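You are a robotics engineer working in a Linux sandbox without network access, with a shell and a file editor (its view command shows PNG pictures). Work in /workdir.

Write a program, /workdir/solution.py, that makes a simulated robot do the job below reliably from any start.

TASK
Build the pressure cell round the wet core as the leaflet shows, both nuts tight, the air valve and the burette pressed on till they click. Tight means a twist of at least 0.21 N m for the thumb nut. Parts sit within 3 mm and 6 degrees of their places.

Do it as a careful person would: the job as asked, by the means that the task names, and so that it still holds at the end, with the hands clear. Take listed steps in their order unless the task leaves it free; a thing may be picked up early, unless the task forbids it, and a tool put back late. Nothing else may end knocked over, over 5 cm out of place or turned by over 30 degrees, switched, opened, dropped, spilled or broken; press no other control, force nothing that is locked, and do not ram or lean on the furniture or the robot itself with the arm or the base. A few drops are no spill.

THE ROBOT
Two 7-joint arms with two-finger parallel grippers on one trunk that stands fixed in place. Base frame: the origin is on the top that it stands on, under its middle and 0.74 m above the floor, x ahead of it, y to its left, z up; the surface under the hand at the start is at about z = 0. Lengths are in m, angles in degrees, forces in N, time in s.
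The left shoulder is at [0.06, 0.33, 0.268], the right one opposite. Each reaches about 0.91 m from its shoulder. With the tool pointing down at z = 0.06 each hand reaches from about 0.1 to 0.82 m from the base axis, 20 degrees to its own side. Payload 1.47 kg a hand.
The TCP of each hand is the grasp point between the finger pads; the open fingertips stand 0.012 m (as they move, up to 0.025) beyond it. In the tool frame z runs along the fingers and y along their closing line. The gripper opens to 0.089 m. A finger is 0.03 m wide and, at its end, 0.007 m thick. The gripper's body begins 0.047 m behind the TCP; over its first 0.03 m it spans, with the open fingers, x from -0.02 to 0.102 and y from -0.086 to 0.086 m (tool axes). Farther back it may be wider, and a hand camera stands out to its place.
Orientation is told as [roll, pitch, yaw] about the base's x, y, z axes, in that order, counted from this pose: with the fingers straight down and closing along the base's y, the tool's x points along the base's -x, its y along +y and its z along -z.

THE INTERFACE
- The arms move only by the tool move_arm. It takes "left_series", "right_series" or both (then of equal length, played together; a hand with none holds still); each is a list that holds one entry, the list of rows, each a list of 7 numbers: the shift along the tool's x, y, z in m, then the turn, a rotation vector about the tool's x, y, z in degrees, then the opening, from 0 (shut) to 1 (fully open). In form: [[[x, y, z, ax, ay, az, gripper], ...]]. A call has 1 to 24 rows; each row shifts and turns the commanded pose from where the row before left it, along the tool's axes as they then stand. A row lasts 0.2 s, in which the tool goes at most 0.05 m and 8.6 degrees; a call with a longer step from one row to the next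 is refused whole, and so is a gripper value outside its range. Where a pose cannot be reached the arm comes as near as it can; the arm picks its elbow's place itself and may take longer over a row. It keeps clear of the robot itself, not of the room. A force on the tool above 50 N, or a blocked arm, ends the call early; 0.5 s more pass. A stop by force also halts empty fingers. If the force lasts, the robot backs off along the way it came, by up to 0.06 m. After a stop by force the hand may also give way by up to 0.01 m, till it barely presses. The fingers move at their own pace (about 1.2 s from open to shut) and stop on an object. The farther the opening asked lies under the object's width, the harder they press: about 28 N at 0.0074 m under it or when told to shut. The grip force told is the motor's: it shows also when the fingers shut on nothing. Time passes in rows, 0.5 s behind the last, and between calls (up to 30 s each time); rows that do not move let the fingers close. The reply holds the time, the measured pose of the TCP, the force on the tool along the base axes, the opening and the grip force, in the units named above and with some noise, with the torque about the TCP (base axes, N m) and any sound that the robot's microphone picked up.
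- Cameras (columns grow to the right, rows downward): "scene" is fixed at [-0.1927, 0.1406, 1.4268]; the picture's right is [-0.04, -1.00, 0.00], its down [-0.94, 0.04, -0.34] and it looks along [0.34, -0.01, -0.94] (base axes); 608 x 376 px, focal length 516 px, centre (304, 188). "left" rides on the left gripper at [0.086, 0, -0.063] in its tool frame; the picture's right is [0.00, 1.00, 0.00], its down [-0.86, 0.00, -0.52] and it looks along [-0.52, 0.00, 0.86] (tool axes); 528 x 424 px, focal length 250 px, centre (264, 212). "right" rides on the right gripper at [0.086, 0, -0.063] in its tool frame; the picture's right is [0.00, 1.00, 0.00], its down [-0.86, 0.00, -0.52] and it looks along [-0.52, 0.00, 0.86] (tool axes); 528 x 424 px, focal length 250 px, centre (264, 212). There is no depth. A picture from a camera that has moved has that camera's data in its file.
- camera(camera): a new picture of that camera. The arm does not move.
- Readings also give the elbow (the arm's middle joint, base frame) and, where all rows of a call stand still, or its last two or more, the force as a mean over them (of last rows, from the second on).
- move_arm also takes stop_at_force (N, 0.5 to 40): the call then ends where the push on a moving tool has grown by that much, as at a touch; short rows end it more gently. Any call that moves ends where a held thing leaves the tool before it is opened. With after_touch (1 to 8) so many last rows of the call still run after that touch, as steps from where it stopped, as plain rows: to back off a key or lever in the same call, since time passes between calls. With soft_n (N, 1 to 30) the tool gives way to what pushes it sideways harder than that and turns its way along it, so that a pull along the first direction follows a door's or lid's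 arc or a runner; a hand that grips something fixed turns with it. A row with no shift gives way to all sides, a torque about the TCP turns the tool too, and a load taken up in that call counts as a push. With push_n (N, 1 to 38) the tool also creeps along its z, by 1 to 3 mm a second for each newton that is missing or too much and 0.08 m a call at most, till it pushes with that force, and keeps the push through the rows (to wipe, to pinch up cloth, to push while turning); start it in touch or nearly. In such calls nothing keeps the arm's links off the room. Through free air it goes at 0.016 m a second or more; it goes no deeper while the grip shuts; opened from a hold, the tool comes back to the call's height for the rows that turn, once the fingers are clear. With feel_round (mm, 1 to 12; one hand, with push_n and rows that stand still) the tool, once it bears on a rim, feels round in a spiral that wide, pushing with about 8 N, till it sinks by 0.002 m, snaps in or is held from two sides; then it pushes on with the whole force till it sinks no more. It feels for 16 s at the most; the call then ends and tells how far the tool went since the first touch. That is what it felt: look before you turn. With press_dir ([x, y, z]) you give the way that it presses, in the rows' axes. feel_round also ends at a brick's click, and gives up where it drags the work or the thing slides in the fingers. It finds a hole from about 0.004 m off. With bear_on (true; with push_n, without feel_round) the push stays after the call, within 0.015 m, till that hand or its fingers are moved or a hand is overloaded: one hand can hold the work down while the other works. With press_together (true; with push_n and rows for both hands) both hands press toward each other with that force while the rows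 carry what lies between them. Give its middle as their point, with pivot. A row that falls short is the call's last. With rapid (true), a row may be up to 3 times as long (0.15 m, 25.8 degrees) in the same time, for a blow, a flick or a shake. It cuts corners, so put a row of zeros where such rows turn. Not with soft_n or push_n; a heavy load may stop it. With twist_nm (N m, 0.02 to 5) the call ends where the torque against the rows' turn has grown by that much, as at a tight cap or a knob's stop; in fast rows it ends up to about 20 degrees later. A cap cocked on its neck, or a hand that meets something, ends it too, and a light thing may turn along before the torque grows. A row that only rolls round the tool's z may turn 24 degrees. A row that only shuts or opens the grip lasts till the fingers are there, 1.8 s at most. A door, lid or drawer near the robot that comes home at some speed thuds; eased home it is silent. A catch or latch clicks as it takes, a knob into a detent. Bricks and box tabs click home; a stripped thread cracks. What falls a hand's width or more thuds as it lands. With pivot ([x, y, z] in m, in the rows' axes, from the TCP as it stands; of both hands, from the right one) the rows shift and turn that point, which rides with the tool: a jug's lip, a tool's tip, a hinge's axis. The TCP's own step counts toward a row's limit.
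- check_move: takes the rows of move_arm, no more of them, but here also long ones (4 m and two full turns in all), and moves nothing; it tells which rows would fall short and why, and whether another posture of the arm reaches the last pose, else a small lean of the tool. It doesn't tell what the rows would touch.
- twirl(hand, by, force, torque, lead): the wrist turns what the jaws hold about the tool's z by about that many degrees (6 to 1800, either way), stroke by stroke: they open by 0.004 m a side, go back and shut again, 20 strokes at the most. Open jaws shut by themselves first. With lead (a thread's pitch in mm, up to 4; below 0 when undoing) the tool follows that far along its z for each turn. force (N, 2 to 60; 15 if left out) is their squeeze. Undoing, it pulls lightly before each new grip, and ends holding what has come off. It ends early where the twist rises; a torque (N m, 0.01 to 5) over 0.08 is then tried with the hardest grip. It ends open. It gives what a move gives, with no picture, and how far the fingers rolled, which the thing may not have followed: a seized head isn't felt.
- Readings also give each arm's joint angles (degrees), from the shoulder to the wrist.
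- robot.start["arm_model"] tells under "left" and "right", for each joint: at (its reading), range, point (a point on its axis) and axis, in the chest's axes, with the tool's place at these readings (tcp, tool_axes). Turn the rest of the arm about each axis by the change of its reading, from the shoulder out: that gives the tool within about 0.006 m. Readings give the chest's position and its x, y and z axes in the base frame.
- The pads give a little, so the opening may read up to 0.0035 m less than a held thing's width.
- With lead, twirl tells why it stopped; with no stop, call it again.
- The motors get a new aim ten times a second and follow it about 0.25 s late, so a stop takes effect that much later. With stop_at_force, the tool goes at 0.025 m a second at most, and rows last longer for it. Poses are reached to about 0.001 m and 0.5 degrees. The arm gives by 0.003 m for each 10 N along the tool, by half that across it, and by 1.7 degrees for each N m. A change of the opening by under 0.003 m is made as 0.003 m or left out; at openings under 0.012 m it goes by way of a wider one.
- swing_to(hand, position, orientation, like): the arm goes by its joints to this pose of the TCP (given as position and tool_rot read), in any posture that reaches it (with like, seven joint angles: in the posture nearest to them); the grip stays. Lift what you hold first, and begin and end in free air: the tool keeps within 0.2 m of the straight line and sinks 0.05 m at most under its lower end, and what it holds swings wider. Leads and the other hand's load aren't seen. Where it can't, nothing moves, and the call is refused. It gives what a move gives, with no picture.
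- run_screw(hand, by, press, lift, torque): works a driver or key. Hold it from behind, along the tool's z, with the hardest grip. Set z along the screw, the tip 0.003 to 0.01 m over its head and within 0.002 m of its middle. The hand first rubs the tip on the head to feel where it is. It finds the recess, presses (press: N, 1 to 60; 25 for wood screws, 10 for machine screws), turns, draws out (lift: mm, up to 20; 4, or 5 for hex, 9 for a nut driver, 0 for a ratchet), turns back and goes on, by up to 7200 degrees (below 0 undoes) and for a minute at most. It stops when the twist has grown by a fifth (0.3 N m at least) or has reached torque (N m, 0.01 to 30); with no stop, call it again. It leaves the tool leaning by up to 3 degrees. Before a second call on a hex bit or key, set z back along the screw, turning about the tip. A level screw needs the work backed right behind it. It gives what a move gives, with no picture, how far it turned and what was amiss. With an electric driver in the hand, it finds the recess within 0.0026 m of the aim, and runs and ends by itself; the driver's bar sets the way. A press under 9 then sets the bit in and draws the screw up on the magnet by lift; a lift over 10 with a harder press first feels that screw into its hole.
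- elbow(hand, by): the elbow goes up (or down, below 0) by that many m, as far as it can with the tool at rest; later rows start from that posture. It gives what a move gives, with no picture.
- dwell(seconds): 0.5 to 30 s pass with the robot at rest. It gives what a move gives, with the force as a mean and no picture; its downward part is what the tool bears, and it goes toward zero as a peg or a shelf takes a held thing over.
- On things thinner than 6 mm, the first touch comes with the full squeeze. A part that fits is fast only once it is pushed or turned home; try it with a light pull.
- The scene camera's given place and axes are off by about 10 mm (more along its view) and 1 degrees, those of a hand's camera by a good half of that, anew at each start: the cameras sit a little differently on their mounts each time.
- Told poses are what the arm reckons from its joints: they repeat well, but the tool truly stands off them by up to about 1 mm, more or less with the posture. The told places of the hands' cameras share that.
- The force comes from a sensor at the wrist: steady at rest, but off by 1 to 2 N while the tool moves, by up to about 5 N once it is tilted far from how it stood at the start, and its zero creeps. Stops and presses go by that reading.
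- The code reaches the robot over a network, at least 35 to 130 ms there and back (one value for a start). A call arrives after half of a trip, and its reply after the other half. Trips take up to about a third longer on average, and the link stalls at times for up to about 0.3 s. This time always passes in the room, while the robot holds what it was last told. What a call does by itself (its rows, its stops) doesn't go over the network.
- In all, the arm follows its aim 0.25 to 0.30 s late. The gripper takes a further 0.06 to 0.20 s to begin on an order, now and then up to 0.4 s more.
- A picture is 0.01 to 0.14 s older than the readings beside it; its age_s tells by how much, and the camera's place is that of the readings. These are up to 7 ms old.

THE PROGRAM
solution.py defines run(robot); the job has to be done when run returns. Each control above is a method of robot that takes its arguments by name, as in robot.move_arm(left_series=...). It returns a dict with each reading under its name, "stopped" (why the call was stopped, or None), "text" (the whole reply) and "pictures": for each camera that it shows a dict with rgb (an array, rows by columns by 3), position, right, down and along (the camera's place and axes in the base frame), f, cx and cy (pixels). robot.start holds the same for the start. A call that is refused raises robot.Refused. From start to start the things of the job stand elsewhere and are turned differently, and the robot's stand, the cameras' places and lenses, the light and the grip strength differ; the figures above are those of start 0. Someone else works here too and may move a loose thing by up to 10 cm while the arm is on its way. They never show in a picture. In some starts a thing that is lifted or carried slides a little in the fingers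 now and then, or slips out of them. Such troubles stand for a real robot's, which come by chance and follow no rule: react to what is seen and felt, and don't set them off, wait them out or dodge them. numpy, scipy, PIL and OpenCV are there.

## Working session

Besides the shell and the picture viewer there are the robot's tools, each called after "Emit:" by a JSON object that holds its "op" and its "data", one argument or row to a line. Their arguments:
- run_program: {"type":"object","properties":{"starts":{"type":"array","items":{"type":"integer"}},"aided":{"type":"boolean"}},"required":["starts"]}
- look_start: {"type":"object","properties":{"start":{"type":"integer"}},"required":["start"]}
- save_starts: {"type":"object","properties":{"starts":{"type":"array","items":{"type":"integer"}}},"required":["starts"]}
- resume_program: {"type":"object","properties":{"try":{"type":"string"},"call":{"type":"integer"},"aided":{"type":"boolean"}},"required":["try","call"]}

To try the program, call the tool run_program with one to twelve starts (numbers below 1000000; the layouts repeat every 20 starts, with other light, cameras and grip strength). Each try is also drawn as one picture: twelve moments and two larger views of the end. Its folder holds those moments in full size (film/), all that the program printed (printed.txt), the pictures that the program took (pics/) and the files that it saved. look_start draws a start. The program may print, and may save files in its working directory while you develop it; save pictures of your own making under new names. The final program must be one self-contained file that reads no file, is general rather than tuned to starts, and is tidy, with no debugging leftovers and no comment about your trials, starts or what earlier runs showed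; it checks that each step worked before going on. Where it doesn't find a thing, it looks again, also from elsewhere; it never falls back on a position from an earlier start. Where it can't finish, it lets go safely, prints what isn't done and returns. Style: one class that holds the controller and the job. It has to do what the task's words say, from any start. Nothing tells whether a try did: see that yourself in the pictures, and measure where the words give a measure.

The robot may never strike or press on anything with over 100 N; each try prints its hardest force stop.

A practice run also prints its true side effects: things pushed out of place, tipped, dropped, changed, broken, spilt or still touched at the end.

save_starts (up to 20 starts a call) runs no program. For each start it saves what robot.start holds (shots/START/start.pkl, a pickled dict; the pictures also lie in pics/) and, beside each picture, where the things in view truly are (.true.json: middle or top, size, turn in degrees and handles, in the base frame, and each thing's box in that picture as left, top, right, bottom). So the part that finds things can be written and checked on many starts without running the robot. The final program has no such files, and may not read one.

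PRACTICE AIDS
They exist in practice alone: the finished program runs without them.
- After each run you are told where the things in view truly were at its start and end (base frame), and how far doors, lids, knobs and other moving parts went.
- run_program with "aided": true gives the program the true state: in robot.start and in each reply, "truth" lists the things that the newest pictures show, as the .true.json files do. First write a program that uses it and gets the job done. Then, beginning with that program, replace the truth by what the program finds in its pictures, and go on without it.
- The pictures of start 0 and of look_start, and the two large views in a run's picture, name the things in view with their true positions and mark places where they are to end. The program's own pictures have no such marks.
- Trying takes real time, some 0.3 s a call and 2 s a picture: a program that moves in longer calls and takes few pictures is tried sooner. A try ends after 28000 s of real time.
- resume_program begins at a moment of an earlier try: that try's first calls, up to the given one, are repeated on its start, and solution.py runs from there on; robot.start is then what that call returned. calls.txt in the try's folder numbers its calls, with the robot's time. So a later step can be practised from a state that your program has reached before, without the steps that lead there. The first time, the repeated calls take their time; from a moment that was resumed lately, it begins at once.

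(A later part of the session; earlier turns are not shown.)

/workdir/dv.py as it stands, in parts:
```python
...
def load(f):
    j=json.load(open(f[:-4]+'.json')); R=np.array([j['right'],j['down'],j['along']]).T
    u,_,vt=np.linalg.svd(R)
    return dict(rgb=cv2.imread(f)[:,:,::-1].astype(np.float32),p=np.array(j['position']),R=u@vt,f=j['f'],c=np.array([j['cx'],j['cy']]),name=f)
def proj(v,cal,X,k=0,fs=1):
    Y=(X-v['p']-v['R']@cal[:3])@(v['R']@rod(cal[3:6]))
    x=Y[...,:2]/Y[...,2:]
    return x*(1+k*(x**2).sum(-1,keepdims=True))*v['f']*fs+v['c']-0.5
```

View /workdir/v/m.png

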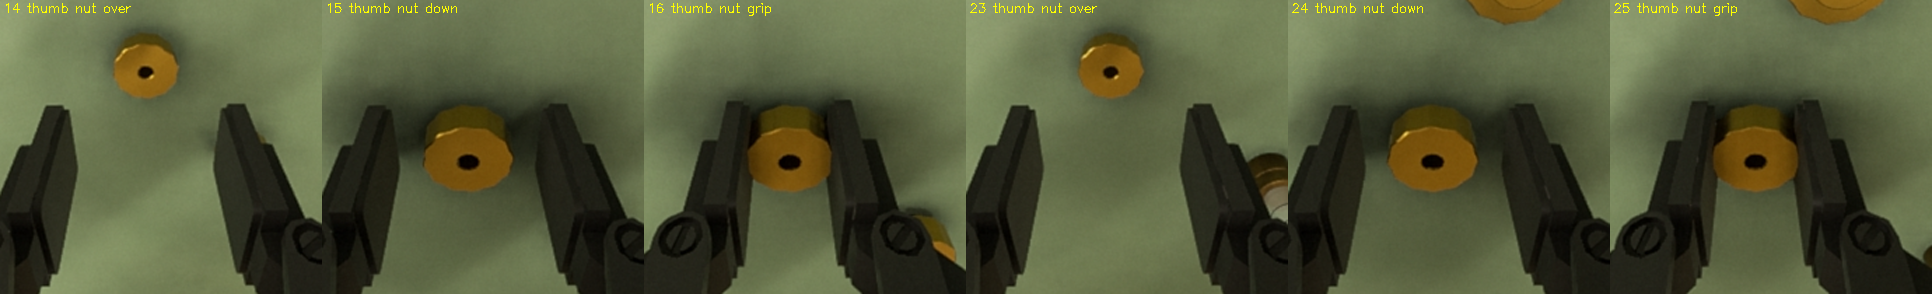

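```bash
cd /workdir; ls; ls runs; cat lib1.py; cat exp1.py; cat solution.py | tail -60
```

```text
a.py
base0.npy
circ.py
dv.py
exp1.py
fitbase.py
lib0.py
lib1.py
lm.py
mont.py
pics
runs
sheet.py
shots
solution.py
start0
v
002_start1
003_start0
004_start8
005_start0
006_start0
007_start0
008_start0
009_start0
010_start0
011_start0
012_start0
import numpy as np, cv2, time, pickle
from scipy.spatial.transform import Rotation as Rot
np.set_printoptions(precision=4,suppress=True,linewidth=160)
R0=np.diag([-1.,1,-1])
def rpy(r,p,y): return Rot.from_euler('xyz',[r,p,y],degrees=True).as_matrix()@R0
def torpy(R): return Rot.from_matrix(R@R0).as_euler('xyz',degrees=True)
def rod(v): return cv2.Rodrigues(np.asarray(v,float))[0]
def rvec(R): return Rot.from_matrix(R).as_rotvec()
def tip(w): return 0.012+np.sqrt(0.055**2-(0.035465-(0.0889-w)/2)**2)-0.042039
LOG=[]
class C:
    def __init__(s,robot):
        s.r=robot; s.last=robot.start; s.m=robot.start.get('arm_model')
        s.g={h:1. if s.last[h+'_gripper_width']>0.085 else s.last[h+'_gripper_width']/0.0889 for h in ('left','right')}
        s.aim={h:s.pose(h) for h in ('left','right')}
    def pose(s,h): return np.array(s.last[h+'_position']),rpy(*s.last[h+'_tool_rot'])
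    def q(s,h): return np.array(s.last[h+'_joint angles'])
    def fk(s,h,q):
        m=s.m[h];R=np.eye(3);t=np.array([0,0,0.268]);A=[];P=[]
        for i in range(7):
            a=R@m['axis'][i];p=R@m['point'][i]+t;A.append(a);P.append(p)
            Ri=rod(a*np.radians(q[i]-m['at'][i]));R=Ri@R;t=Ri@(t-p)+p
        return R@m['tcp']+t,R@np.array(m['tool_axes']).T,np.array(A),np.array(P)
    def ik(s,h,p,R,j3=0):
        sg=-1 if h=='left' else 1
        az=np.degrees(np.arctan2(p[1]+sg*0.33,p[0]-0.06)); yaw=np.degrees(np.arctan2(R[1,1],R[0,1]))-90
        q=np.array([sg*az-j3,-10,j3,120,0,70,(-sg*(yaw-az+180)+180)%360-180.])
        free=[0,1,3,4,5,6]
        for it in range(60):
            t,Rt,A,P=s.fk(h,q)
            e=np.r_[p-t,0.3*rvec(R@Rt.T)]
            if np.linalg.norm(e)<1e-4: break
            J=np.vstack([np.cross(A,t-P).T,0.3*A.T])[:,free]
            d=J.T@np.linalg.solve(J@J.T+1e-4*np.eye(6),e)
            q[free]+=np.degrees(d*min(1,0.4/np.abs(d).max()))
        else: return None
        q[6]=(q[6]+180)%360-180
        rg=np.array(s.m[h]['range'])
        return q if (q>rg[:,0]+2).all() and (q<rg[:,1]-2).all() else None
    def swing(s,h,p,R,j3=0):
        p=np.array(p,float);q=s.ik(h,p,R,j3)
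        if q is None: print('no ik',p); return False
        t0=s.last['clock']
        try: s.last=s.r.swing_to(hand=h,position=p.tolist(),orientation=torpy(R).tolist(),like=q.tolist())
        except s.r.Refused as e: print('refused',p,e); return False
        print('swing',p,s.last[h+'_position'],s.last[h+'_tool_rot'],q.round(0),s.q(h),round(s.last['clock']-t0,1),s.last['stopped'])
        s.aim[h]=(p,R); return True
    def rows(s,h,p,R,step=0.04):
        p0,R1=s.aim[h]
        rv=rvec(R1.T@R)
        n=int(max(1,np.ceil(np.linalg.norm(p-p0)/step),np.ceil(np.degrees(np.linalg.norm(rv))/8)))
        rows=[];Rc=R1
        for i in range(n):
            rows.append(list(map(float,[*(Rc.T@(p-p0)/n),*np.degrees(rv/n),s.g[h]])))
            Rc=Rc@rod(rv/n)
        return rows
    def go(s,h,p,R=None,step=0.04,rest=0,quiet=False,**k):
        p=np.array(p,float); R=s.aim[h][1] if R is None else R
        rows=s.rows(h,p,R,step)+[[0,0,0,0,0,0,s.g[h]]]*rest
        for i in range(0,len(rows),24):
            s.last=s.r.move_arm(**{h+'_series':[rows[i:i+24]]},**k)
            if s.last['stopped']: break
        s.aim[h]=(p,R);pm,Rm=s.pose(h)
        if s.last['stopped'] or 'push_n' in k or 'soft_n' in k or np.linalg.norm(pm-p)>0.004 or np.linalg.norm(rvec(Rm.T@R))>0.03: s.aim[h]=(pm,Rm)
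        if not quiet: print('go',p,s.last[h+'_position'],s.last[h+'_tool_rot'],'F',s.last[h+'_wrist_force'],s.last['stopped'])
    def grip(s,h,w):
        s.g[h]=float(np.clip(w/0.0889,0,1))
        s.last=s.r.move_arm(**{h+'_series':[[[0,0,0,0,0,0,s.g[h]]]]})
        print('grip',w,s.last[h+'_gripper_width'],s.last[h+'_finger_force'],s.last[h+'_wrist_force'],s.last['stopped'])
    def campose(s,P,yaw,down,d):
        v=np.array([np.cos(np.radians(yaw))*np.cos(np.radians(down)),np.sin(np.radians(yaw))*np.cos(np.radians(down)),-np.sin(np.radians(down))])
        R=rpy(0,-(90-down-31.1),yaw)
        return np.array(P)-v*d-R@np.array([0.086,0,-0.063]),R
    def snap(s,h,tag=''):
        r=s.r.camera(camera=h)
        LOG.append((h,tag,{k:v for k,v in s.last.items() if k!='pictures'},r['pictures'][h]))
    def dump(s): pickle.dump(LOG,open('log.pkl','wb'))
B=np.array([0.4130,0.1804,0]);a=-2.3524;u=np.array([np.cos(a),np.sin(a),0]);v=np.array([-u[1],u[0],0]);Z=np.array([0,0,1.])
YB=np.degrees(a)
def truth(c,n,k=0,h='left'):
    r=c.r.camera(camera=h)
    T=[t for t in r['truth']['things']] if isinstance(r['truth'],dict) else r['truth']
    T=[t for t in T if t['name']==n]
    print('TRUTH',[(t['name'],t['centre'],t['yaw'],t['tilt']) for t in T])
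    return T[k] if T else None
def pick(c,h,n,P,yaw,w,tipz,ws=None):
    c.swing(h,[P[0],P[1],0.22],rpy(0,0,yaw))
    c.grip(h,min(0.0889,w+0.02))
    c.go(h,[P[0],P[1],tipz+tip(w)+0.05],rest=2)
    r=c.r.camera(camera=h); T=r['truth']; T=T['things'] if isinstance(T,dict) else T
    t=min([t for t in T if t['name']==n],key=lambda t:np.linalg.norm(np.array(t['centre'][:2])-P[:2])); print(t); P=t['centre']
    c.go(h,[P[0],P[1],tipz+tip(w)+0.05],rest=2); c.snap(h,n+' over')
    c.go(h,[P[0],P[1],tipz+tip(w)],step=0.015,rest=2); c.snap(h,n+' down')
    for x in ws or [w-0.008]: c.grip(h,x); c.snap(h,n+' grip')
    c.go(h,[P[0],P[1],0.2],step=0.03)
def lower(c,h,n,P,z0,z1,f=4):
    c.go(h,[P[0],P[1],z0],step=0.02,rest=2); c.snap(h,n+' hover')
    c.go(h,[P[0],P[1],z1],step=0.0015,stop_at_force=f)
    print(c.last[h+'_moment'],[ (k,x) for k,x in c.last.items() if 'sound' in k or 'hear' in k])
    c.snap(h,n+' touch')
def leave(c,h,n,w):
    c.grip(h,w+0.012); p=c.aim[h][0]; c.go(h,[p[0],p[1],0.2],step=0.03,rest=2); c.snap(h,n+' left'); truth(c,n)
def where(c,h,n,P):
    r=c.r.camera(camera=h); T=r['truth']; T=T['things'] if isinstance(T,dict) else T
    t=min([t for t in T if t['name']==n],key=lambda t:np.linalg.norm(np.array(t['centre'][:2])-P[:2])); print('WHERE',t['name'],t['centre'],t['yaw'],t['tilt']); return np.array(t['centre'])*[1,1,0],t
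def ring(c,h,n,P,off,zb):
    R=rpy(0,0,-90); c.swing(h,[P[0],P[1],0.2],R); c.grip(h,0.026)
    P,t=where(c,h,n,np.array(P)); Q=P+R[:,1]*off
    c.go(h,Q+0.07*Z,rest=2); c.snap(h,n+' over');P,t=where(c,h,n,P); Q=P+R[:,1]*off
    c.go(h,Q+0.045*Z,rest=1); c.go(h,Q+(0.0085+0.025)*Z,step=0.004,rest=2); c.grip(h,0); c.snap(h,n+' grip'); c.go(h,Q+0.2*Z)
    R=rpy(0,0,YB); Q=B+R[:,1]*off
    c.swing(h,Q+0.2*Z,R); c.snap(h,n+' high'); z=zb+0.0085+0.025
    lower(c,h,n,Q,z+0.016,z-0.004); leave(c,h,n,0.014)
def said(c): print('   TEXT',[l for l in c.last['text'].split('\n') if not l.startswith(('left_','right_','chest','clock','truth'))])
YB=np.degrees(a)
def truth(c,n,k=0,h='left'):
    r=c.r.camera(camera=h)
    T=[t for t in r['truth']['things']] if isinstance(r['truth'],dict) else r['truth']
    T=[t for t in T if t['name']==n]
    print('TRUTH',[(t['name'],t['centre'],t['yaw'],t['tilt']) for t in T])
    return T[k] if T else None
def pick(c,h,n,P,yaw,w,tipz,ws=None):
    c.swing(h,[P[0],P[1],0.22],rpy(0,0,yaw))
    c.grip(h,min(0.0889,w+0.02))
    c.go(h,[P[0],P[1],tipz+tip(w)+0.05],rest=2)
    r=c.r.camera(camera=h); T=r['truth']; T=T['things'] if isinstance(T,dict) else T
    t=min([t for t in T if t['name']==n],key=lambda t:np.linalg.norm(np.array(t['centre'][:2])-P[:2])); print(t); P=t['centre']
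    c.go(h,[P[0],P[1],tipz+tip(w)+0.05],rest=2); c.snap(h,n+' over')
    c.go(h,[P[0],P[1],tipz+tip(w)],step=0.015,rest=2); c.snap(h,n+' down')
    for x in ws or [w-0.008]: c.grip(h,x); c.snap(h,n+' grip')
    c.go(h,[P[0],P[1],0.2],step=0.03)
def lower(c,h,n,P,z0,z1,f=4):
    c.go(h,[P[0],P[1],z0],step=0.02,rest=2); c.snap(h,n+' hover')
    c.go(h,[P[0],P[1],z1],step=0.0015,stop_at_force=f)
    print(c.last[h+'_moment'],[ (k,x) for k,x in c.last.items() if 'sound' in k or 'hear' in k])
    c.snap(h,n+' touch')
def leave(c,h,n,w):
    c.grip(h,w+0.012); p=c.aim[h][0]; c.go(h,[p[0],p[1],0.2],step=0.03,rest=2); c.snap(h,n+' left'); truth(c,n)
def where(c,h,n,P):
    r=c.r.camera(camera=h); T=r['truth']; T=T['things'] if isinstance(T,dict) else T
    t=min([t for t in T if t['name']==n],key=lambda t:np.linalg.norm(np.array(t['centre'][:2])-P[:2])); print('WHERE',t['name'],t['centre'],t['yaw'],t['tilt']); return np.array(t['centre'])*[1,1,0],t
def ring(c,h,n,P,off,zb):
    R=rpy(0,0,-90); c.swing(h,[P[0],P[1],0.2],R); c.grip(h,0.026)
    P,t=where(c,h,n,np.array(P)); Q=P+R[:,1]*off
    c.go(h,Q+0.07*Z,rest=2); c.snap(h,n+' over');P,t=where(c,h,n,P); Q=P+R[:,1]*off
    c.go(h,Q+0.045*Z,rest=1); c.go(h,Q+(0.0085+0.025)*Z,step=0.004,rest=2); c.grip(h,0); c.snap(h,n+' grip'); c.go(h,Q+0.2*Z)
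    R=rpy(0,0,YB); Q=B+R[:,1]*off
    c.swing(h,Q+0.2*Z,R); c.snap(h,n+' high'); z=zb+0.0085+0.025
    lower(c,h,n,Q,z+0.016,z-0.004); leave(c,h,n,0.014)
def said(c): print('   TEXT',[l for l in c.last['text'].split('\n') if not l.startswith(('left_','right_','chest','clock','truth'))])
def run(robot):
    c=C(robot);h='left'
    print(robot.start.keys())
    if c.m is None: c.m=pickle.load(open('/workdir/shots/0/start.pkl','rb'))['arm_model']
    pick(c,h,'spacer',np.array([0.159,-0.078]),-150,0.02,0.0015)
    S=B+u*0.0475
    c.swing(h,S+0.2*Z,rpy(0,0,YB+60)); c.snap(h,'spacer high')
    z=0.108+0.0015+tip(0.02); lower(c,h,'spacer',S,z+0.03,z-0.003,5); leave(c,h,'spacer',0.02)
    c.swing(h,[0.2,0.55,0.35],rpy(0,0,-30)); h='right'
    pick(c,h,'spacer',np.array([0.109,0.219]),30,0.02,0.0015)
    S=B-u*0.0475
    c.swing(h,S+0.2*Z,rpy(0,0,YB+90)); c.snap(h,'spacer high')
    z=0.108+0.0015+tip(0.02); lower(c,h,'spacer',S,z+0.03,z-0.003,5); leave(c,h,'spacer',0.02)
    for P,S in (([0.202,0.023],B+u*0.0475),([0.243,-0.042],B-u*0.0475)):
        pick(c,h,'thumb nut',np.array(P),-100,0.028,0.003)
        c.swing(h,S+0.2*Z,rpy(0,0,YB+90)); c.snap(h,'nut high')
        z=0.127+0.003+tip(0.028); lower(c,h,'nut',S,z+0.012,z-0.008,5)
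        said(c)
        for i in range(3):
            t=c.last['clock']
            c.last=robot.twirl(hand=h,by=1800,lead=1.0,torque=0.3); said(c); print(c.last['clock']-t,c.last[h+'_position'],c.last[h+'_tool_rot'],c.last[h+'_gripper_width'],c.last[h+'_wrist_force'],c.last[h+'_moment']); c.snap(h,'twirled');truth(c,'thumb nut',h=h)
            if 'no stop' not in c.last['text'] and i==1: break
        c.aim[h]=c.pose(h); leave(c,h,'thumb nut',0.028)
    c.dump()
```

```bash
cd /workdir; cat dv.py; cat fitbase.py; cat mont.py; cat lm.py; cat shots/0/pics/*scene*.true.json | head -150
```

```text
import numpy as np, cv2, json, glob, pickle
from scipy.spatial.transform import Rotation as Rot
from scipy.optimize import least_squares
np.set_printoptions(precision=4,suppress=True,linewidth=160)
def rod(v): return cv2.Rodrigues(np.asarray(v,float))[0]
def load(f):
    j=json.load(open(f[:-4]+'.json')); R=np.array([j['right'],j['down'],j['along']]).T
    u,_,vt=np.linalg.svd(R)
    return dict(rgb=cv2.imread(f)[:,:,::-1].astype(np.float32),p=np.array(j['position']),R=u@vt,f=j['f'],c=np.array([j['cx'],j['cy']]),name=f)
def proj(v,cal,X,k=0,fs=1):
    Y=(X-v['p']-v['R']@cal[:3])@(v['R']@rod(cal[3:6]))
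    x=Y[...,:2]/Y[...,2:]
    return x*(1+k*(x**2).sum(-1,keepdims=True))*v['f']*fs+v['c']-0.5
from dv import *
import sys
from scipy.ndimage import map_coordinates
names='x y yaw a1 a2 b t c d h r s H sr px pr ph nr nh cx2'.split()
G0=dict(x=0.420,y=0.1746,yaw=np.radians(-135),a1=0.074,a2=0.137,b=0.05,t=0.006,c=0.063,d=0.0385,h=0.034,r=0.028,s=0.047,H=0.145,sr=0.003,px=0.113,pr=0.0125,ph=0.026,nr=0.004,nh=0.038,cx2=0.063)
def contour(g,cam):
    Rz=rod([0,0,g['yaw']]);o=np.array([g['x'],g['y'],0]);e=(cam-o)@Rz
    out=[]
    def seg(a,b,n,tag,lo=0.06,hi=0.94):
        a=np.array(a);b=np.array(b);t=np.linspace(lo,hi,n)[:,None];out.append((a+(b-a)*t,np.tile(b-a,(n,1)),tag))
    def circ(x,r,z,n,tag):
        t=np.arange(n)*2*np.pi/n;out.append((np.c_[x+r*np.cos(t),r*np.sin(t),0*t+z],np.c_[-np.sin(t),np.cos(t),0*t],tag))
    def box(x0,x1,y,z0,z1,tag,top):
        for sg in(1,-1):
            near=sg*e[1]>y
            seg([x0,sg*y,z0 if near else z1],[x1,sg*y,z0 if near else z1],20,tag)
            if near and top: seg([x0,sg*y,z1],[x1,sg*y,z1],20,tag+'top')
        for x,near in((x0,e[0]<x0),(x1,e[0]>x1)):
            z=z0 if near else z1
            seg([x,-y,z],[x,-0.016,z],5,tag);seg([x,y,z],[x,0.016,z],5,tag)
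            if near and top: seg([x,-y,z1],[x,y,z1],10,tag+'top')
    box(-g['a1'],g['a2'],g['b'],0,g['t'],'plate',0)
    box(-g['c'],g['cx2'],g['d'],g['t'],g['h'],'block',1)
    circ(0,g['r'],g['h'],30,'recess')
    circ(g['px'],g['pr'],g['ph'],16,'port')
    circ(g['px'],g['nr'],g['nh'],8,'nip')
    for sg in (1,-1):
        x=sg*g['s'];u=np.array([-e[1],e[0]-x,0]);u/=np.linalg.norm(u)
        for k in(1,-1): seg([x,0,g['h']]+k*u*g['sr'],[x,0,g['H']]+k*u*g['sr'],14,'stud')
        w=np.array([u[1],-u[0],0]);out.append((np.array([[x,0,g['H']]-w*g['sr']]*3),np.array([u]*3),'tip'))
    X=np.vstack([a for a,b,c in out]);T=np.vstack([b for a,b,c in out]);tags=sum([[c]*len(a) for a,b,c in out],[])
    return X@Rz.T+o,T@Rz.T,np.array(tags)
def search(v,u,n,L):
    s=np.arange(-L-1,L+1.01,0.25);t=np.c_[-n[:,1],n[:,0]]
    pts=u[:,None,None]+s[None,:,None,None]*n[:,None,None]+np.array([-1,0,1])[None,None,:,None]*t[:,None,None]
    pr=np.stack([map_coordinates(v['rgb'][:,:,c],[pts[...,1],pts[...,0]],order=1,mode='nearest').mean(2) for c in range(3)],-1)
    d=np.linalg.norm(pr[:,8:]-pr[:,:-8],axis=-1);s=s[4:-4]
    k=(d*np.exp(-0.5*(s/L)**2)).argmax(1);
    w=np.maximum(d-0.6*d[np.arange(len(k)),k][:,None],0)*(np.abs(s[None]-s[k][:,None])<1.6)
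    ok=(d.max(1)>10)&(u>3).all(1)&(u[:,0]<524)&(u[:,1]<420)&(pr.max(2).min(1)>0)
    ok&=~((u[:,1]>275)&(np.abs(u[:,0]-264)>80))
    return (w*s).sum(1)/(w.sum(1)+1e-9),ok
def fit(V,x,free,Ls):
    for L in Ls:
        obs=[];g=dict(zip(names,x[6:]))
        for v in V:
            X,T,tg=contour(g,v['p']);u=proj(v,x,X);t=proj(v,x,X+T*1e-4)-u;n=np.c_[t[:,1],-t[:,0]];n/=np.linalg.norm(n,axis=1,keepdims=True)
            s,ok=search(v,u,n,L);obs.append((u+n*s[:,None],n,ok&((L<4)|np.isin(tg,['plate','block']))))
        def res(y):
            z=x.copy();z[free]=y;g=dict(zip(names,z[6:]))
            return np.concatenate([(((proj(v,z,contour(g,v['p'])[0])-u)*n).sum(1))[ok] for v,(u,n,ok) in zip(V,obs)]+[(z-x)*100])
        r=least_squares(res,x[free],loss='cauchy',f_scale=L/6,x_scale=0.001,max_nfev=12);x=x.copy();x[free]=r.x
        print(L,np.median(np.abs(r.fun)))
    return x
def draw(V,x,out,sc=2):
    g=dict(zip(names,x[6:]));ims=[]
    for v in V:
        im=cv2.resize(v['rgb'].astype(np.uint8),None,fx=sc,fy=sc,interpolation=cv2.INTER_CUBIC)
        u=(proj(v,x,contour(g,v['p'])[0])+0.5)*sc-0.5
        for p in u: cv2.circle(im,(int(round(p[0])),int(round(p[1]))),1,(255,0,255),-1)
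        ims.append(im[100*sc:360*sc,80*sc:400*sc])
    cv2.imwrite(out,np.vstack([np.hstack(ims[i:i+3]) for i in range(0,len(ims),3)])[:,:,::-1])
if __name__=='__main__':
    V=[load(f) for f in sorted(glob.glob('runs/005_start0/pics/*_left.png'))[1:11]]
    x=np.r_[0.0001,-0.0076,0.0039,0.0061,-0.0034,0.0067,[G0[n] for n in names]]
    x=fit(V,x,[6,7,8],[10,8,6])
    x=fit(V,x,list(range(16)),[6,5,4])
    x=fit(V,x,list(range(len(x))),[3.9,3.9,3,3,2,2])
    print(x[:6],{n:round(float(a),4) for n,a in zip(names,x[6:])});np.save('base0.npy',x)
    draw(V[1:7],x,'v/m.png')
import sys,cv2,numpy as np
# mont.py out cols scale files...
out=sys.argv[1];cols=int(sys.argv[2]);sc=float(sys.argv[3])
ims=[]
for f in sys.argv[4:]:
    im=cv2.imread(f); im=cv2.resize(im,None,fx=sc,fy=sc,interpolation=cv2.INTER_CUBIC if sc>1 else cv2.INTER_AREA)
    cv2.putText(im,f.split('/')[-1][:14],(3,14),0,0.45,(0,255,255),1); ims.append(im)
H=max(i.shape[0] for i in ims);W=max(i.shape[1] for i in ims)
ims=[cv2.copyMakeBorder(i,0,H-i.shape[0],0,W-i.shape[1],0) for i in ims]
while len(ims)%cols: ims.append(np.zeros_like(ims[0]))
cv2.imwrite(out,np.vstack([np.hstack(ims[i:i+cols]) for i in range(0,len(ims),cols)]))
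import sys,pickle,cv2,numpy as np,glob,re
# lm.py run regex cols scale [x0 x1 y0 y1]
d=glob.glob('runs/'+sys.argv[1]+'*')[0]
L=pickle.load(open(d+'/log.pkl','rb'));cols=int(sys.argv[3]);sc=float(sys.argv[4])
x0,x1,y0,y1=map(int,sys.argv[5:9]) if len(sys.argv)>5 else (0,528,0,424)
ims=[]
for i,(h,tag,r,p) in enumerate(L):
    if not re.search(sys.argv[2],f'{i} {tag}'): continue
    im=cv2.resize(p['rgb'][y0:y1,x0:x1,::-1],None,fx=sc,fy=sc,interpolation=cv2.INTER_CUBIC if sc>1 else cv2.INTER_AREA).copy()
    cv2.putText(im,f'{i} {tag}',(3,12),0,0.42,(0,255,255),1);ims.append(im)
while len(ims)%cols: ims.append(np.zeros_like(ims[0]))
cv2.imwrite('v/m.png',np.vstack([np.hstack(ims[i:i+cols]) for i in range(0,len(ims),cols)]))
{"time_s": 0.0, "things": [{"name": "porous disc", "centre": [0.224, 0.134, 0.006], "size": [0.053, 0.053, 0.011], "yaw": 146.0, "tilt": 0, "foot_top_z": [0.0, 0.011], "box": [288, 212, 307, 231]}, {"name": "seal sleeve", "centre": [0.362, 0.457, 0.008], "size": [0.06, 0.06, 0.015], "yaw": -158.0, "tilt": 0, "foot_top_z": [0.0, 0.015], "box": [175, 176, 195, 190]}, {"name": "wet core", "centre": [0.564, 0.235, 0.025], "size": [0.053, 0.053, 0.05], "yaw": -22.0, "tilt": 0, "foot_top_z": [0.0, 0.05], "box": [250, 100, 269, 124]}, {"name": "seal collar", "centre": [0.727, 0.204, 0.007], "size": [0.06, 0.06, 0.013], "yaw": 145.0, "tilt": 0, "foot_top_z": [0.0, 0.013], "box": [260, 60, 279, 78]}, {"name": "cell head", "centre": [0.469, 0.087, 0.018], "size": [0.116, 0.059, 0.036], "yaw": 92.0, "tilt": 0, "foot_top_z": [0.0, 0.036], "box": [291, 132, 330, 152]}, {"name": "spacer", "centre": [0.159, -0.078, 0.005], "size": [0.02, 0.02, 0.01], "yaw": 176.0, "tilt": 0, "foot_top_z": [0.0, 0.01], "box": [370, 237, 377, 245]}, {"name": "spacer", "centre": [0.109,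 0.219, 0.005], "size": [0.02, 0.02, 0.01], "yaw": -148.0, "tilt": 0, "foot_top_z": [0.0, 0.01], "box": [264, 258, 272, 266]}, {"name": "air valve", "centre": [0.285, 0.247, 0.011], "size": [0.022, 0.022, 0.045], "yaw": -129.0, "tilt": 90, "foot_top_z": [0.0, 0.022]}, {"name": "burette", "centre": [0.319, -0.134, 0.064], "size": [0.026, 0.026, 0.128], "yaw": 134.0, "tilt": 0, "foot_top_z": [0.0, 0.128], "box": [384, 168, 399, 191]}, {"name": "thumb nut", "centre": [0.202, 0.023, 0.008], "size": [0.028, 0.028, 0.016], "yaw": -122.0, "tilt": 0, "foot_top_z": [0.0, 0.016], "box": [332, 221, 342, 232]}, {"name": "thumb nut", "centre": [0.243, -0.042, 0.008], "size": [0.028, 0.028, 0.016], "yaw": -68.0, "tilt": 0, "foot_top_z": [0.0, 0.016], "box": [354, 207, 364, 217]}, {"name": "leaflet", "centre": [0.532, -0.123, 0.133], "size": [0.42, 0.193, 0.265], "yaw": -130.0, "tilt": 0, "foot_top_z": [0.0, 0.265], "box": [305, 19, 473, 184]}]}
```

View /workdir/start0/pics/000_scene.png

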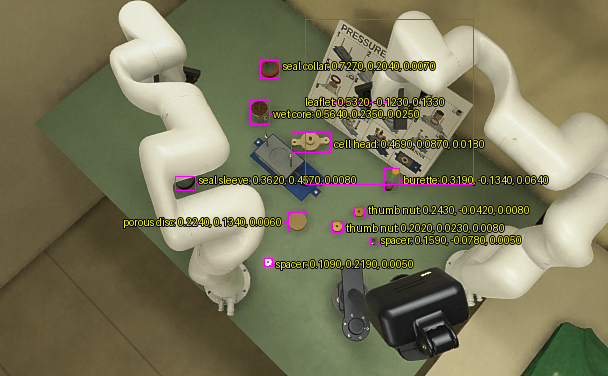

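```bash
cd /workdir; cat runs/012_start0/printed.txt | cut -c1-400; tail -30 runs/012_start0/calls.txt | cut -c1-200; ls v
```

```text
dict_keys(['stopped', 'text', 'clock', 'left_position', 'left_tool_rot', 'left_wrist_force', 'left_mean force', 'left_moment', 'left_gripper_width', 'left_finger_force', 'left_joint angles', 'left_elbow', 'right_position', 'right_tool_rot', 'right_wrist_force', 'right_mean force', 'right_moment', 'right_gripper_width', 'right_finger_force', 'right_joint angles', 'right_elbow', "left joints allow a
swing [ 0.159 -0.078  0.22 ] [0.1588, -0.0782, 0.2199] [-0.2, 0.1, -149.9] [ 76.  -9.   0. 128.   0.  61. 106.] [ 73.8  -8.6   2.5 127.7   0.4  61.2 106.1] 2.0 None
grip 0.04 0.04 0.0 [-0.1, -0.3, -0.1] None
go [ 0.159  -0.078   0.0765] [0.1595, -0.0777, 0.0761] [-0.2, 0.0, -149.9] F [0.0, -0.3, 0.0] None
{'name': 'spacer', 'centre': [0.159, -0.078, 0.005], 'size': [0.02, 0.02, 0.01], 'yaw': 176.0, 'tilt': 0, 'foot_top_z': [0.0, 0.01]}
go [ 0.159  -0.078   0.0765] [0.1594, -0.0777, 0.0762] [-0.2, 0.0, -149.9] F [0.0, 0.0, 0.1] None
go [ 0.159  -0.078   0.0265] [0.1594, -0.0774, 0.0261] [-0.2, 0.0, -149.9] F [0.1, -0.1, -0.1] None
grip 0.012 0.0196 28.0 [0.2, 0.0, 0.4] None
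go [ 0.159 -0.078  0.2  ] [0.1588, -0.0774, 0.2] [-0.2, 0.0, -149.9] F [0.0, -0.1, -0.7] None
swing [0.3795 0.1467 0.2   ] [0.3787, 0.1459, 0.1996] [-0.1, 0.1, -75.0] [ 30. -18.   0. 140.   0.  58. 135.] [ 30.6 -17.6  -0.5 139.7  -0.2  58.1 135.1] 2.5 None
go [0.3795 0.1467 0.1645] [0.3797, 0.1467, 0.1644] [-0.2, 0.1, -75.0] F [0.0, -0.1, -0.1] None
go [0.3795 0.1467 0.1315] [0.3802, 0.1472, 0.1335] [-0.1, 0.1, -75.0] F [-1.3, 1.0, 4.0] None
[0.02, 0.03, 0.0] []
grip 0.032 0.0317 0.1 [0.1, -0.3, 0.2] None
go [0.3795 0.1467 0.2   ] [0.3799, 0.147, 0.1996] [-0.1, 0.1, -75.0] F [0.0, -0.2, -0.2] None
TRUTH [('spacer', [0.381, 0.146, 0.113], -108.0, 0), ('spacer', [0.109, 0.219, 0.005], -148.0, 0)]
swing [0.2  0.55 0.35] [0.1997, 0.5505, 0.3501] [0.0, -0.4, -30.0] [-58. -42.   0. 132.   0.  90.  92.] [-57.4 -42.1  -0.4 132.3   0.1  89.8  92.4] 2.7 None
refused [0.109 0.219 0.22 ] it found no way there; nothing moved
grip 0.04 0.04 0.1 [-0.1, 0.4, 0.0] None
go [0.109  0.219  0.0765] [0.1288, 0.1473, 0.1188] [-0.2, -0.3, -69.9] F [-0.4, 0.5, 0.0] None
{'name': 'spacer', 'centre': [0.109, 0.219, 0.005], 'size': [0.02, 0.02, 0.01], 'yaw': -148.0, 'tilt': 0, 'foot_top_z': [0.0, 0.01]}
go [0.109  0.219  0.0765] [0.1291, 0.1475, 0.1192] [-0.1, -0.1, -69.9] F [-0.2, 0.4, 0.0] None
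go [0.109  0.219  0.0265] [0.1291, 0.1475, 0.1192] [-0.1, -0.1, -69.9] F [-0.2, 0.4, -0.1] None
grip 0.012 0.0121 0.0 [-0.2, 0.4, 0.0] None
go [0.109 0.219 0.2  ] [0.1291, 0.1475, 0.1191] [-0.1, -0.1, -69.9] F [-0.3, 0.4, 0.0] None
swing [0.4465 0.2141 0.2   ] [0.4461, 0.2138, 0.1997] [-0.2, -0.1, -44.6] [ 55.  44.   0.  59.  -0.  78. -81.] [ 53.6  44.    2.   58.1  -1.5  78.2 -80.1] 3.1 None
go [0.4465 0.2141 0.1645] [0.4465, 0.2141, 0.1643] [-0.2, -0.1, -44.7] F [-0.2, 0.3, 0.2] None
go [0.4465 0.2141 0.1315] [0.447, 0.2145, 0.133] [-0.1, 0.0, -44.7] F [-0.5, -0.1, 2.9] None
[-0.12, -0.03, 0.0] []
grip 0.032 0.0319 0.1 [0.2, 1.2, 2.5] None
go [0.4465 0.2141 0.2   ] [0.4458, 0.2143, 0.1999] [-0.1, 0.0, -44.7] F [-0.2, 0.4, 0.1] None
TRUTH [('spacer', [0.381, 0.146, 0.113], -109.0, 0), ('spacer', [0.109, 0.219, 0.005], -148.0, 0)]
swing [0.202 0.023 0.22 ] [0.2017, 0.0224, 0.2202] [0.1, 0.3, -99.8] [ 68. -17.   0. 135.   0.  61. -12.] [ 65.9 -16.9   2.1 135.7   0.6  60.9 -12.6] 2.5 None
grip 0.048 0.048 0.1 [-0.2, 0.5, 0.1] None
go [0.202  0.023  0.0777] [0.2015, 0.0227, 0.0775] [0.0, -0.1, -99.8] F [-0.3, 0.4, 0.1] None
{'name': 'thumb nut', 'centre': [0.202, 0.023, 0.008], 'size': [0.028, 0.028, 0.016], 'yaw': -122.0, 'tilt': 0, 'foot_top_z': [0.0, 0.016]}
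go [0.202  0.023  0.0777] [0.2016, 0.0228, 0.0777] [0.0, 0.0, -99.8] F [-0.3, 0.5, 0.1] None
go [0.202  0.023  0.0277] [0.202, 0.0231, 0.0278] [0.0, 0.0, -99.8] F [-0.2, 0.1, 0.1] None
grip 0.02 0.0255 16.5 [-0.3, 0.1, 0.3] None
go [0.202 0.023 0.2  ] [0.2016, 0.0229, 0.2001] [0.0, 0.0, -99.8] F [-0.4, 0.4, 0.2] stopped in row 6 (right hand): the held thing left the tool; the commanded pose is now the measured one
swing [0.3795 0.1467 0.2   ] [0.3795, 0.1473, 0.1998] [-0.1, -0.2, -44.7] [ 56.  21.   0.  94.  -0.  65. -79.] [ 54.1  21.4   2.5  93.6  -1.2  65.2 -78.3] 2.1 None
go [0.3795 0.1467 0.1667] [0.3799, 0.1467, 0.1667] [0.0, 0.1, -44.8] F [-0.3, 0.5, 0.2] None
go [0.3795 0.1467 0.1467] [0.3798, 0.1468, 0.1468] [0.0, 0.1, -44.7] F [-0.2, 0.2, 0.3] None
[-0.03, -0.04, 0.01] []
   TEXT ["right joints allow a turn about the tool's z of: [290.0, -130.0]"]
   TEXT ['fingers rolled: 350.0', 'strokes: 4', 'stopped: it turns too hard, or the strokes slip, at about 0.20 N m']
30.0 [0.3806, 0.147, 0.1462] [0.4, -0.1, 133.7] 0.0123 [-0.2, 0.4, 0.2] [-0.07, -0.04, 0.0]
TRUTH [('thumb nut', [0.273, 0.013, 0.008], -76.0, 180), ('thumb nut', [0.243, -0.042, 0.008], -68.0, 0)]
   TEXT ['fingers rolled: 980.0', 'strokes: 6']
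67.79999999999998 [0.3805, 0.1461, 0.1439] [0.1, 0.4, 57.5] 0.0123 [-0.4, 0.7, 0.0] [-0.09, -0.08, 0.0]
TRUTH [('thumb nut', [0.273, 0.013, 0.008], -76.0, 180), ('thumb nut', [0.243, -0.042, 0.008], -68.0, 0)]
grip 0.04 0.0405 0.0 [-0.3, 0.6, 0.0] None
go [0.3805 0.1461 0.2   ] [0.3812, 0.1458, 0.2005] [0.1, 0.4, 57.5] F [-0.3, 0.5, 0.1] None
TRUTH [('thumb nut', [0.273, 0.013, 0.008], -76.0, 180), ('thumb nut', [0.243, -0.042, 0.008], -68.0, 0)]
swing [ 0.243 -0.042  0.22 ] [0.2429, -0.042, 0.2198] [-0.2, 0.2, -99.8] [ 58. -25.   0. 142.   0.  62. -22.] [ 56.8 -24.7   0.6 142.3   0.5  62.4 -23.1] 4.9 None
grip 0.048 0.0484 0.1 [-0.4, 0.7, 0.3] None
go [ 0.243  -0.042   0.0777] [0.2426, -0.0424, 0.0776] [-0.2, 0.2, -99.8] F [-0.4, 0.5, 0.2] None
{'name': 'thumb nut', 'centre': [0.243, -0.042, 0.008], 'size': [0.028, 0.028, 0.016], 'yaw': -68.0, 'tilt': 0, 'foot_top_z': [0.0, 0.016]}
go [ 0.243  -0.042   0.0777] [0.2426, -0.0424, 0.0776] [-0.2, 0.2, -99.9] F [-0.5, 0.6, 0.2] None
go [ 0.243  -0.042   0.0277] [0.2433, -0.0426, 0.0273] [-0.2, 0.1, -99.9] F [-0.4, 0.4, 0.3] None
grip 0.02 0.0273 23.6 [-0.5, 0.5, 0.3] None
go [ 0.243 -0.042  0.2  ] [0.2431, -0.0425, 0.1999] [0.1, 0.0, -99.9] F [-0.3, 0.7, -0.5] None
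swing [0.4465 0.2141 0.2   ] [0.4468, 0.214, 0.2001] [0.2, -0.1, -44.9] [ 55.  44.   0.  59.  -0.  78. -81.] [ 53.3  43.4   2.4  59.1  -1.8  77.3 -79.8] 2.5 None
go [0.4465 0.2141 0.1667] [0.4464, 0.2139, 0.167] [0.2, 0.0, -44.9] F [-0.3, 0.6, -0.4] None
go [0.4465 0.2141 0.1467] [0.4469, 0.2134, 0.1508] [0.1, 0.0, -44.9] F [-0.3, 0.2, 0.3] stopped in row 14 (right hand): the force on the tool changed by as much as was asked; the commanded pose now lies on the row's line, as far along as the tool got
[-0.1, -0.04, -0.01] []
   TEXT ["right joints allow a turn about the tool's z of: [270.0, -110.0]", "stopped in row 14 (right hand): the force on the tool changed by as much as was asked; the commanded pose now lies on the row's line, as far along as the tool got"]
   TEXT ['fingers rolled: 1150.0', 'strokes: 7']
65.0 [0.4466, 0.2132, 0.1488] [0.5, 0.4, 64.7] 0.0392 [-0.4, 0.5, -0.1] [-0.06, -0.08, 0.0]
TRUTH [('thumb nut', [0.273, 0.013, 0.008], -76.0, 180), ('thumb nut', [0.447, 0.214, 0.129], -93.0, 0)]
   TEXT ['fingers rolled: 900.0', 'strokes: 6']
62.19999999999999 [0.4468, 0.2137, 0.1456] [0.4, -0.4, 64.6] 0.0392 [-0.2, 0.7, -0.1] [-0.12, -0.04, 0.01]
TRUTH [('thumb nut', [0.273, 0.013, 0.008], -76.0, 180), ('thumb nut', [0.447, 0.214, 0.126], 87.0, 0)]
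grip 0.04 0.0392 0.0 [-0.2, 0.7, -0.2] None
go [0.4468 0.2137 0.2   ] [0.4469, 0.213, 0.2006] [0.4, -0.4, 64.6] F [0.0, 1.0, -0.4] None
TRUTH [('thumb nut', [0.273, 0.013, 0.008], -76.0, 180), ('thumb nut', [0.447, 0.214, 0.126], 87.0, 0)]
171 283.3 s move_arm
172 283.4 s camera
173 283.5 s camera
174 288.2 s swing_to
175 289.2 s move_arm
176 291.0 s move_arm
177 291.1 s camera
178 292.3 s move_arm
179 292.4 s camera
180 294.2 s move_arm
181 294.3 s camera
182 296.3 s move_arm
183 296.3 s camera
184 298.2 s move_arm
185 300.7 s swing_to
186 300.7 s camera
187 302.2 s move_arm
188 302.2 s camera
189 305.6 s move_arm
190 305.7 s camera
191 370.6 s twirl
192 370.6 s camera
193 370.7 s camera
194 432.8 s twirl
195 432.9 s camera
196 433.0 s camera
197 433.8 s move_arm
198 435.2 s move_arm
199 435.3 s camera
200 435.4 s camera
L039_left.png
L041_left.png
L043_left.png
L048_left.png
L051_left.png
L053_left.png
L058_left.png
L060_left.png
L062_left.png
L068_left.png
L070_left.png
L075_left.png
L078_left.png
L083_left.png
L085_left.png
L090_left.png
L092_left.png
L097_left.png
L100_left.png
L102_left.png
L107_left.png
L109_left.png
L111_left.png
L116_left.png
m.png
sheet0.png
sheet1.png
sheet2.png
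sheet3.png
```

```bash
cd /workdir; ls runs/006_start0/pics | grep png | tr '\n' ' '; grep -n -i "valve\|burette" runs/006_start0/printed.txt | cut -c1-200 | head; python - <<'E'
from dv import *
for f in sorted(glob.glob('runs/006_start0/pics/*.png')):
    v=load(f)
    if v['f']>300: continue
    for n,P in (('valve',[0.285,0.247,0.011]),('bur',[0.319,-0.134,0.064])):
        d=np.linalg.norm(v['p']-P)
        if d<0.22: print(f,n,round(d,3),proj(v,np.zeros(6),np.array(P)))
E
```

```text
000_left.png 000_right.png 000_scene.png 039_left.png 041_left.png 043_left.png 048_left.png 051_left.png 053_left.png 058_left.png 060_left.png 062_left.png 068_left.png 070_left.png 075_left.png 078_left.png 083_left.png 085_left.png 090_left.png 092_left.png 097_left.png 100_left.png 102_left.png 107_left.png 109_left.png 111_left.png 116_left.png runs/006_start0/pics/075_left.png valve 0.136 [263.0968 213.862 ]
runs/006_start0/pics/078_left.png valve 0.132 [263.3996 211.2762]
runs/006_start0/pics/083_left.png valve 0.175 [348.9787 -38.7485]
runs/006_start0/pics/085_left.png valve 0.12 [ 434.3218 -208.1475]
runs/006_start0/pics/090_left.png bur 0.207 [264.6089 208.6815]
runs/006_start0/pics/092_left.png bur 0.175 [263.8953 203.8256]
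runs/006_start0/pics/097_left.png bur 0.151 [525.021  445.6114]
runs/006_start0/pics/100_left.png bur 0.185 [438.7258 394.556 ]
runs/006_start0/pics/102_left.png valve 0.19 [280.4714 503.0736]
runs/006_start0/pics/102_left.png bur 0.211 [398.1902 339.3289]
runs/006_start0/pics/107_left.png bur 0.192 [679.5764  74.698 ]
runs/006_start0/pics/109_left.png bur 0.167 [1097.0533  136.1189]
runs/006_start0/pics/111_left.png bur 0.168 [1068.8821  317.1603]
```

```bash
cd /workdir; python - <<'E'
import cv2,numpy as np
ims=[]
for n,(x0,y0,s) in (('075',(204,154,120)),('078',(204,151,120)),('090',(154,100,220)),('092',(154,90,220))):
    im=cv2.imread(f'runs/006_start0/pics/{n}_left.png')[y0:y0+s,x0:x0+s]; ims.append(cv2.resize(im,(400,400),interpolation=cv2.INTER_CUBIC))
cv2.imwrite('v/m.png',np.hstack(ims))
E
cat runs/006_start0/pics/075_left.json; echo; cat runs/006_start0/pics/078_left.json
```

```text
{"position": [0.2788, 0.2582, 0.1463], "right": [0.8665, 0.4992, -0.0], "down": [0.4974, -0.8634, 0.0848], "along": [0.0423, -0.0734, -0.9964], "f": 249.6, "cx": 264.0, "cy": 212.0, "age_s": 0.025}
{"position": [0.2476, 0.3124, 0.1189], "right": [0.8677, 0.4972, -0.0001], "down": [0.4074, -0.7109, 0.5732], "along": [0.2849, -0.4974, -0.8194], "f": 249.6, "cx": 264.0, "cy": 212.0, "age_s": 0.028}
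```

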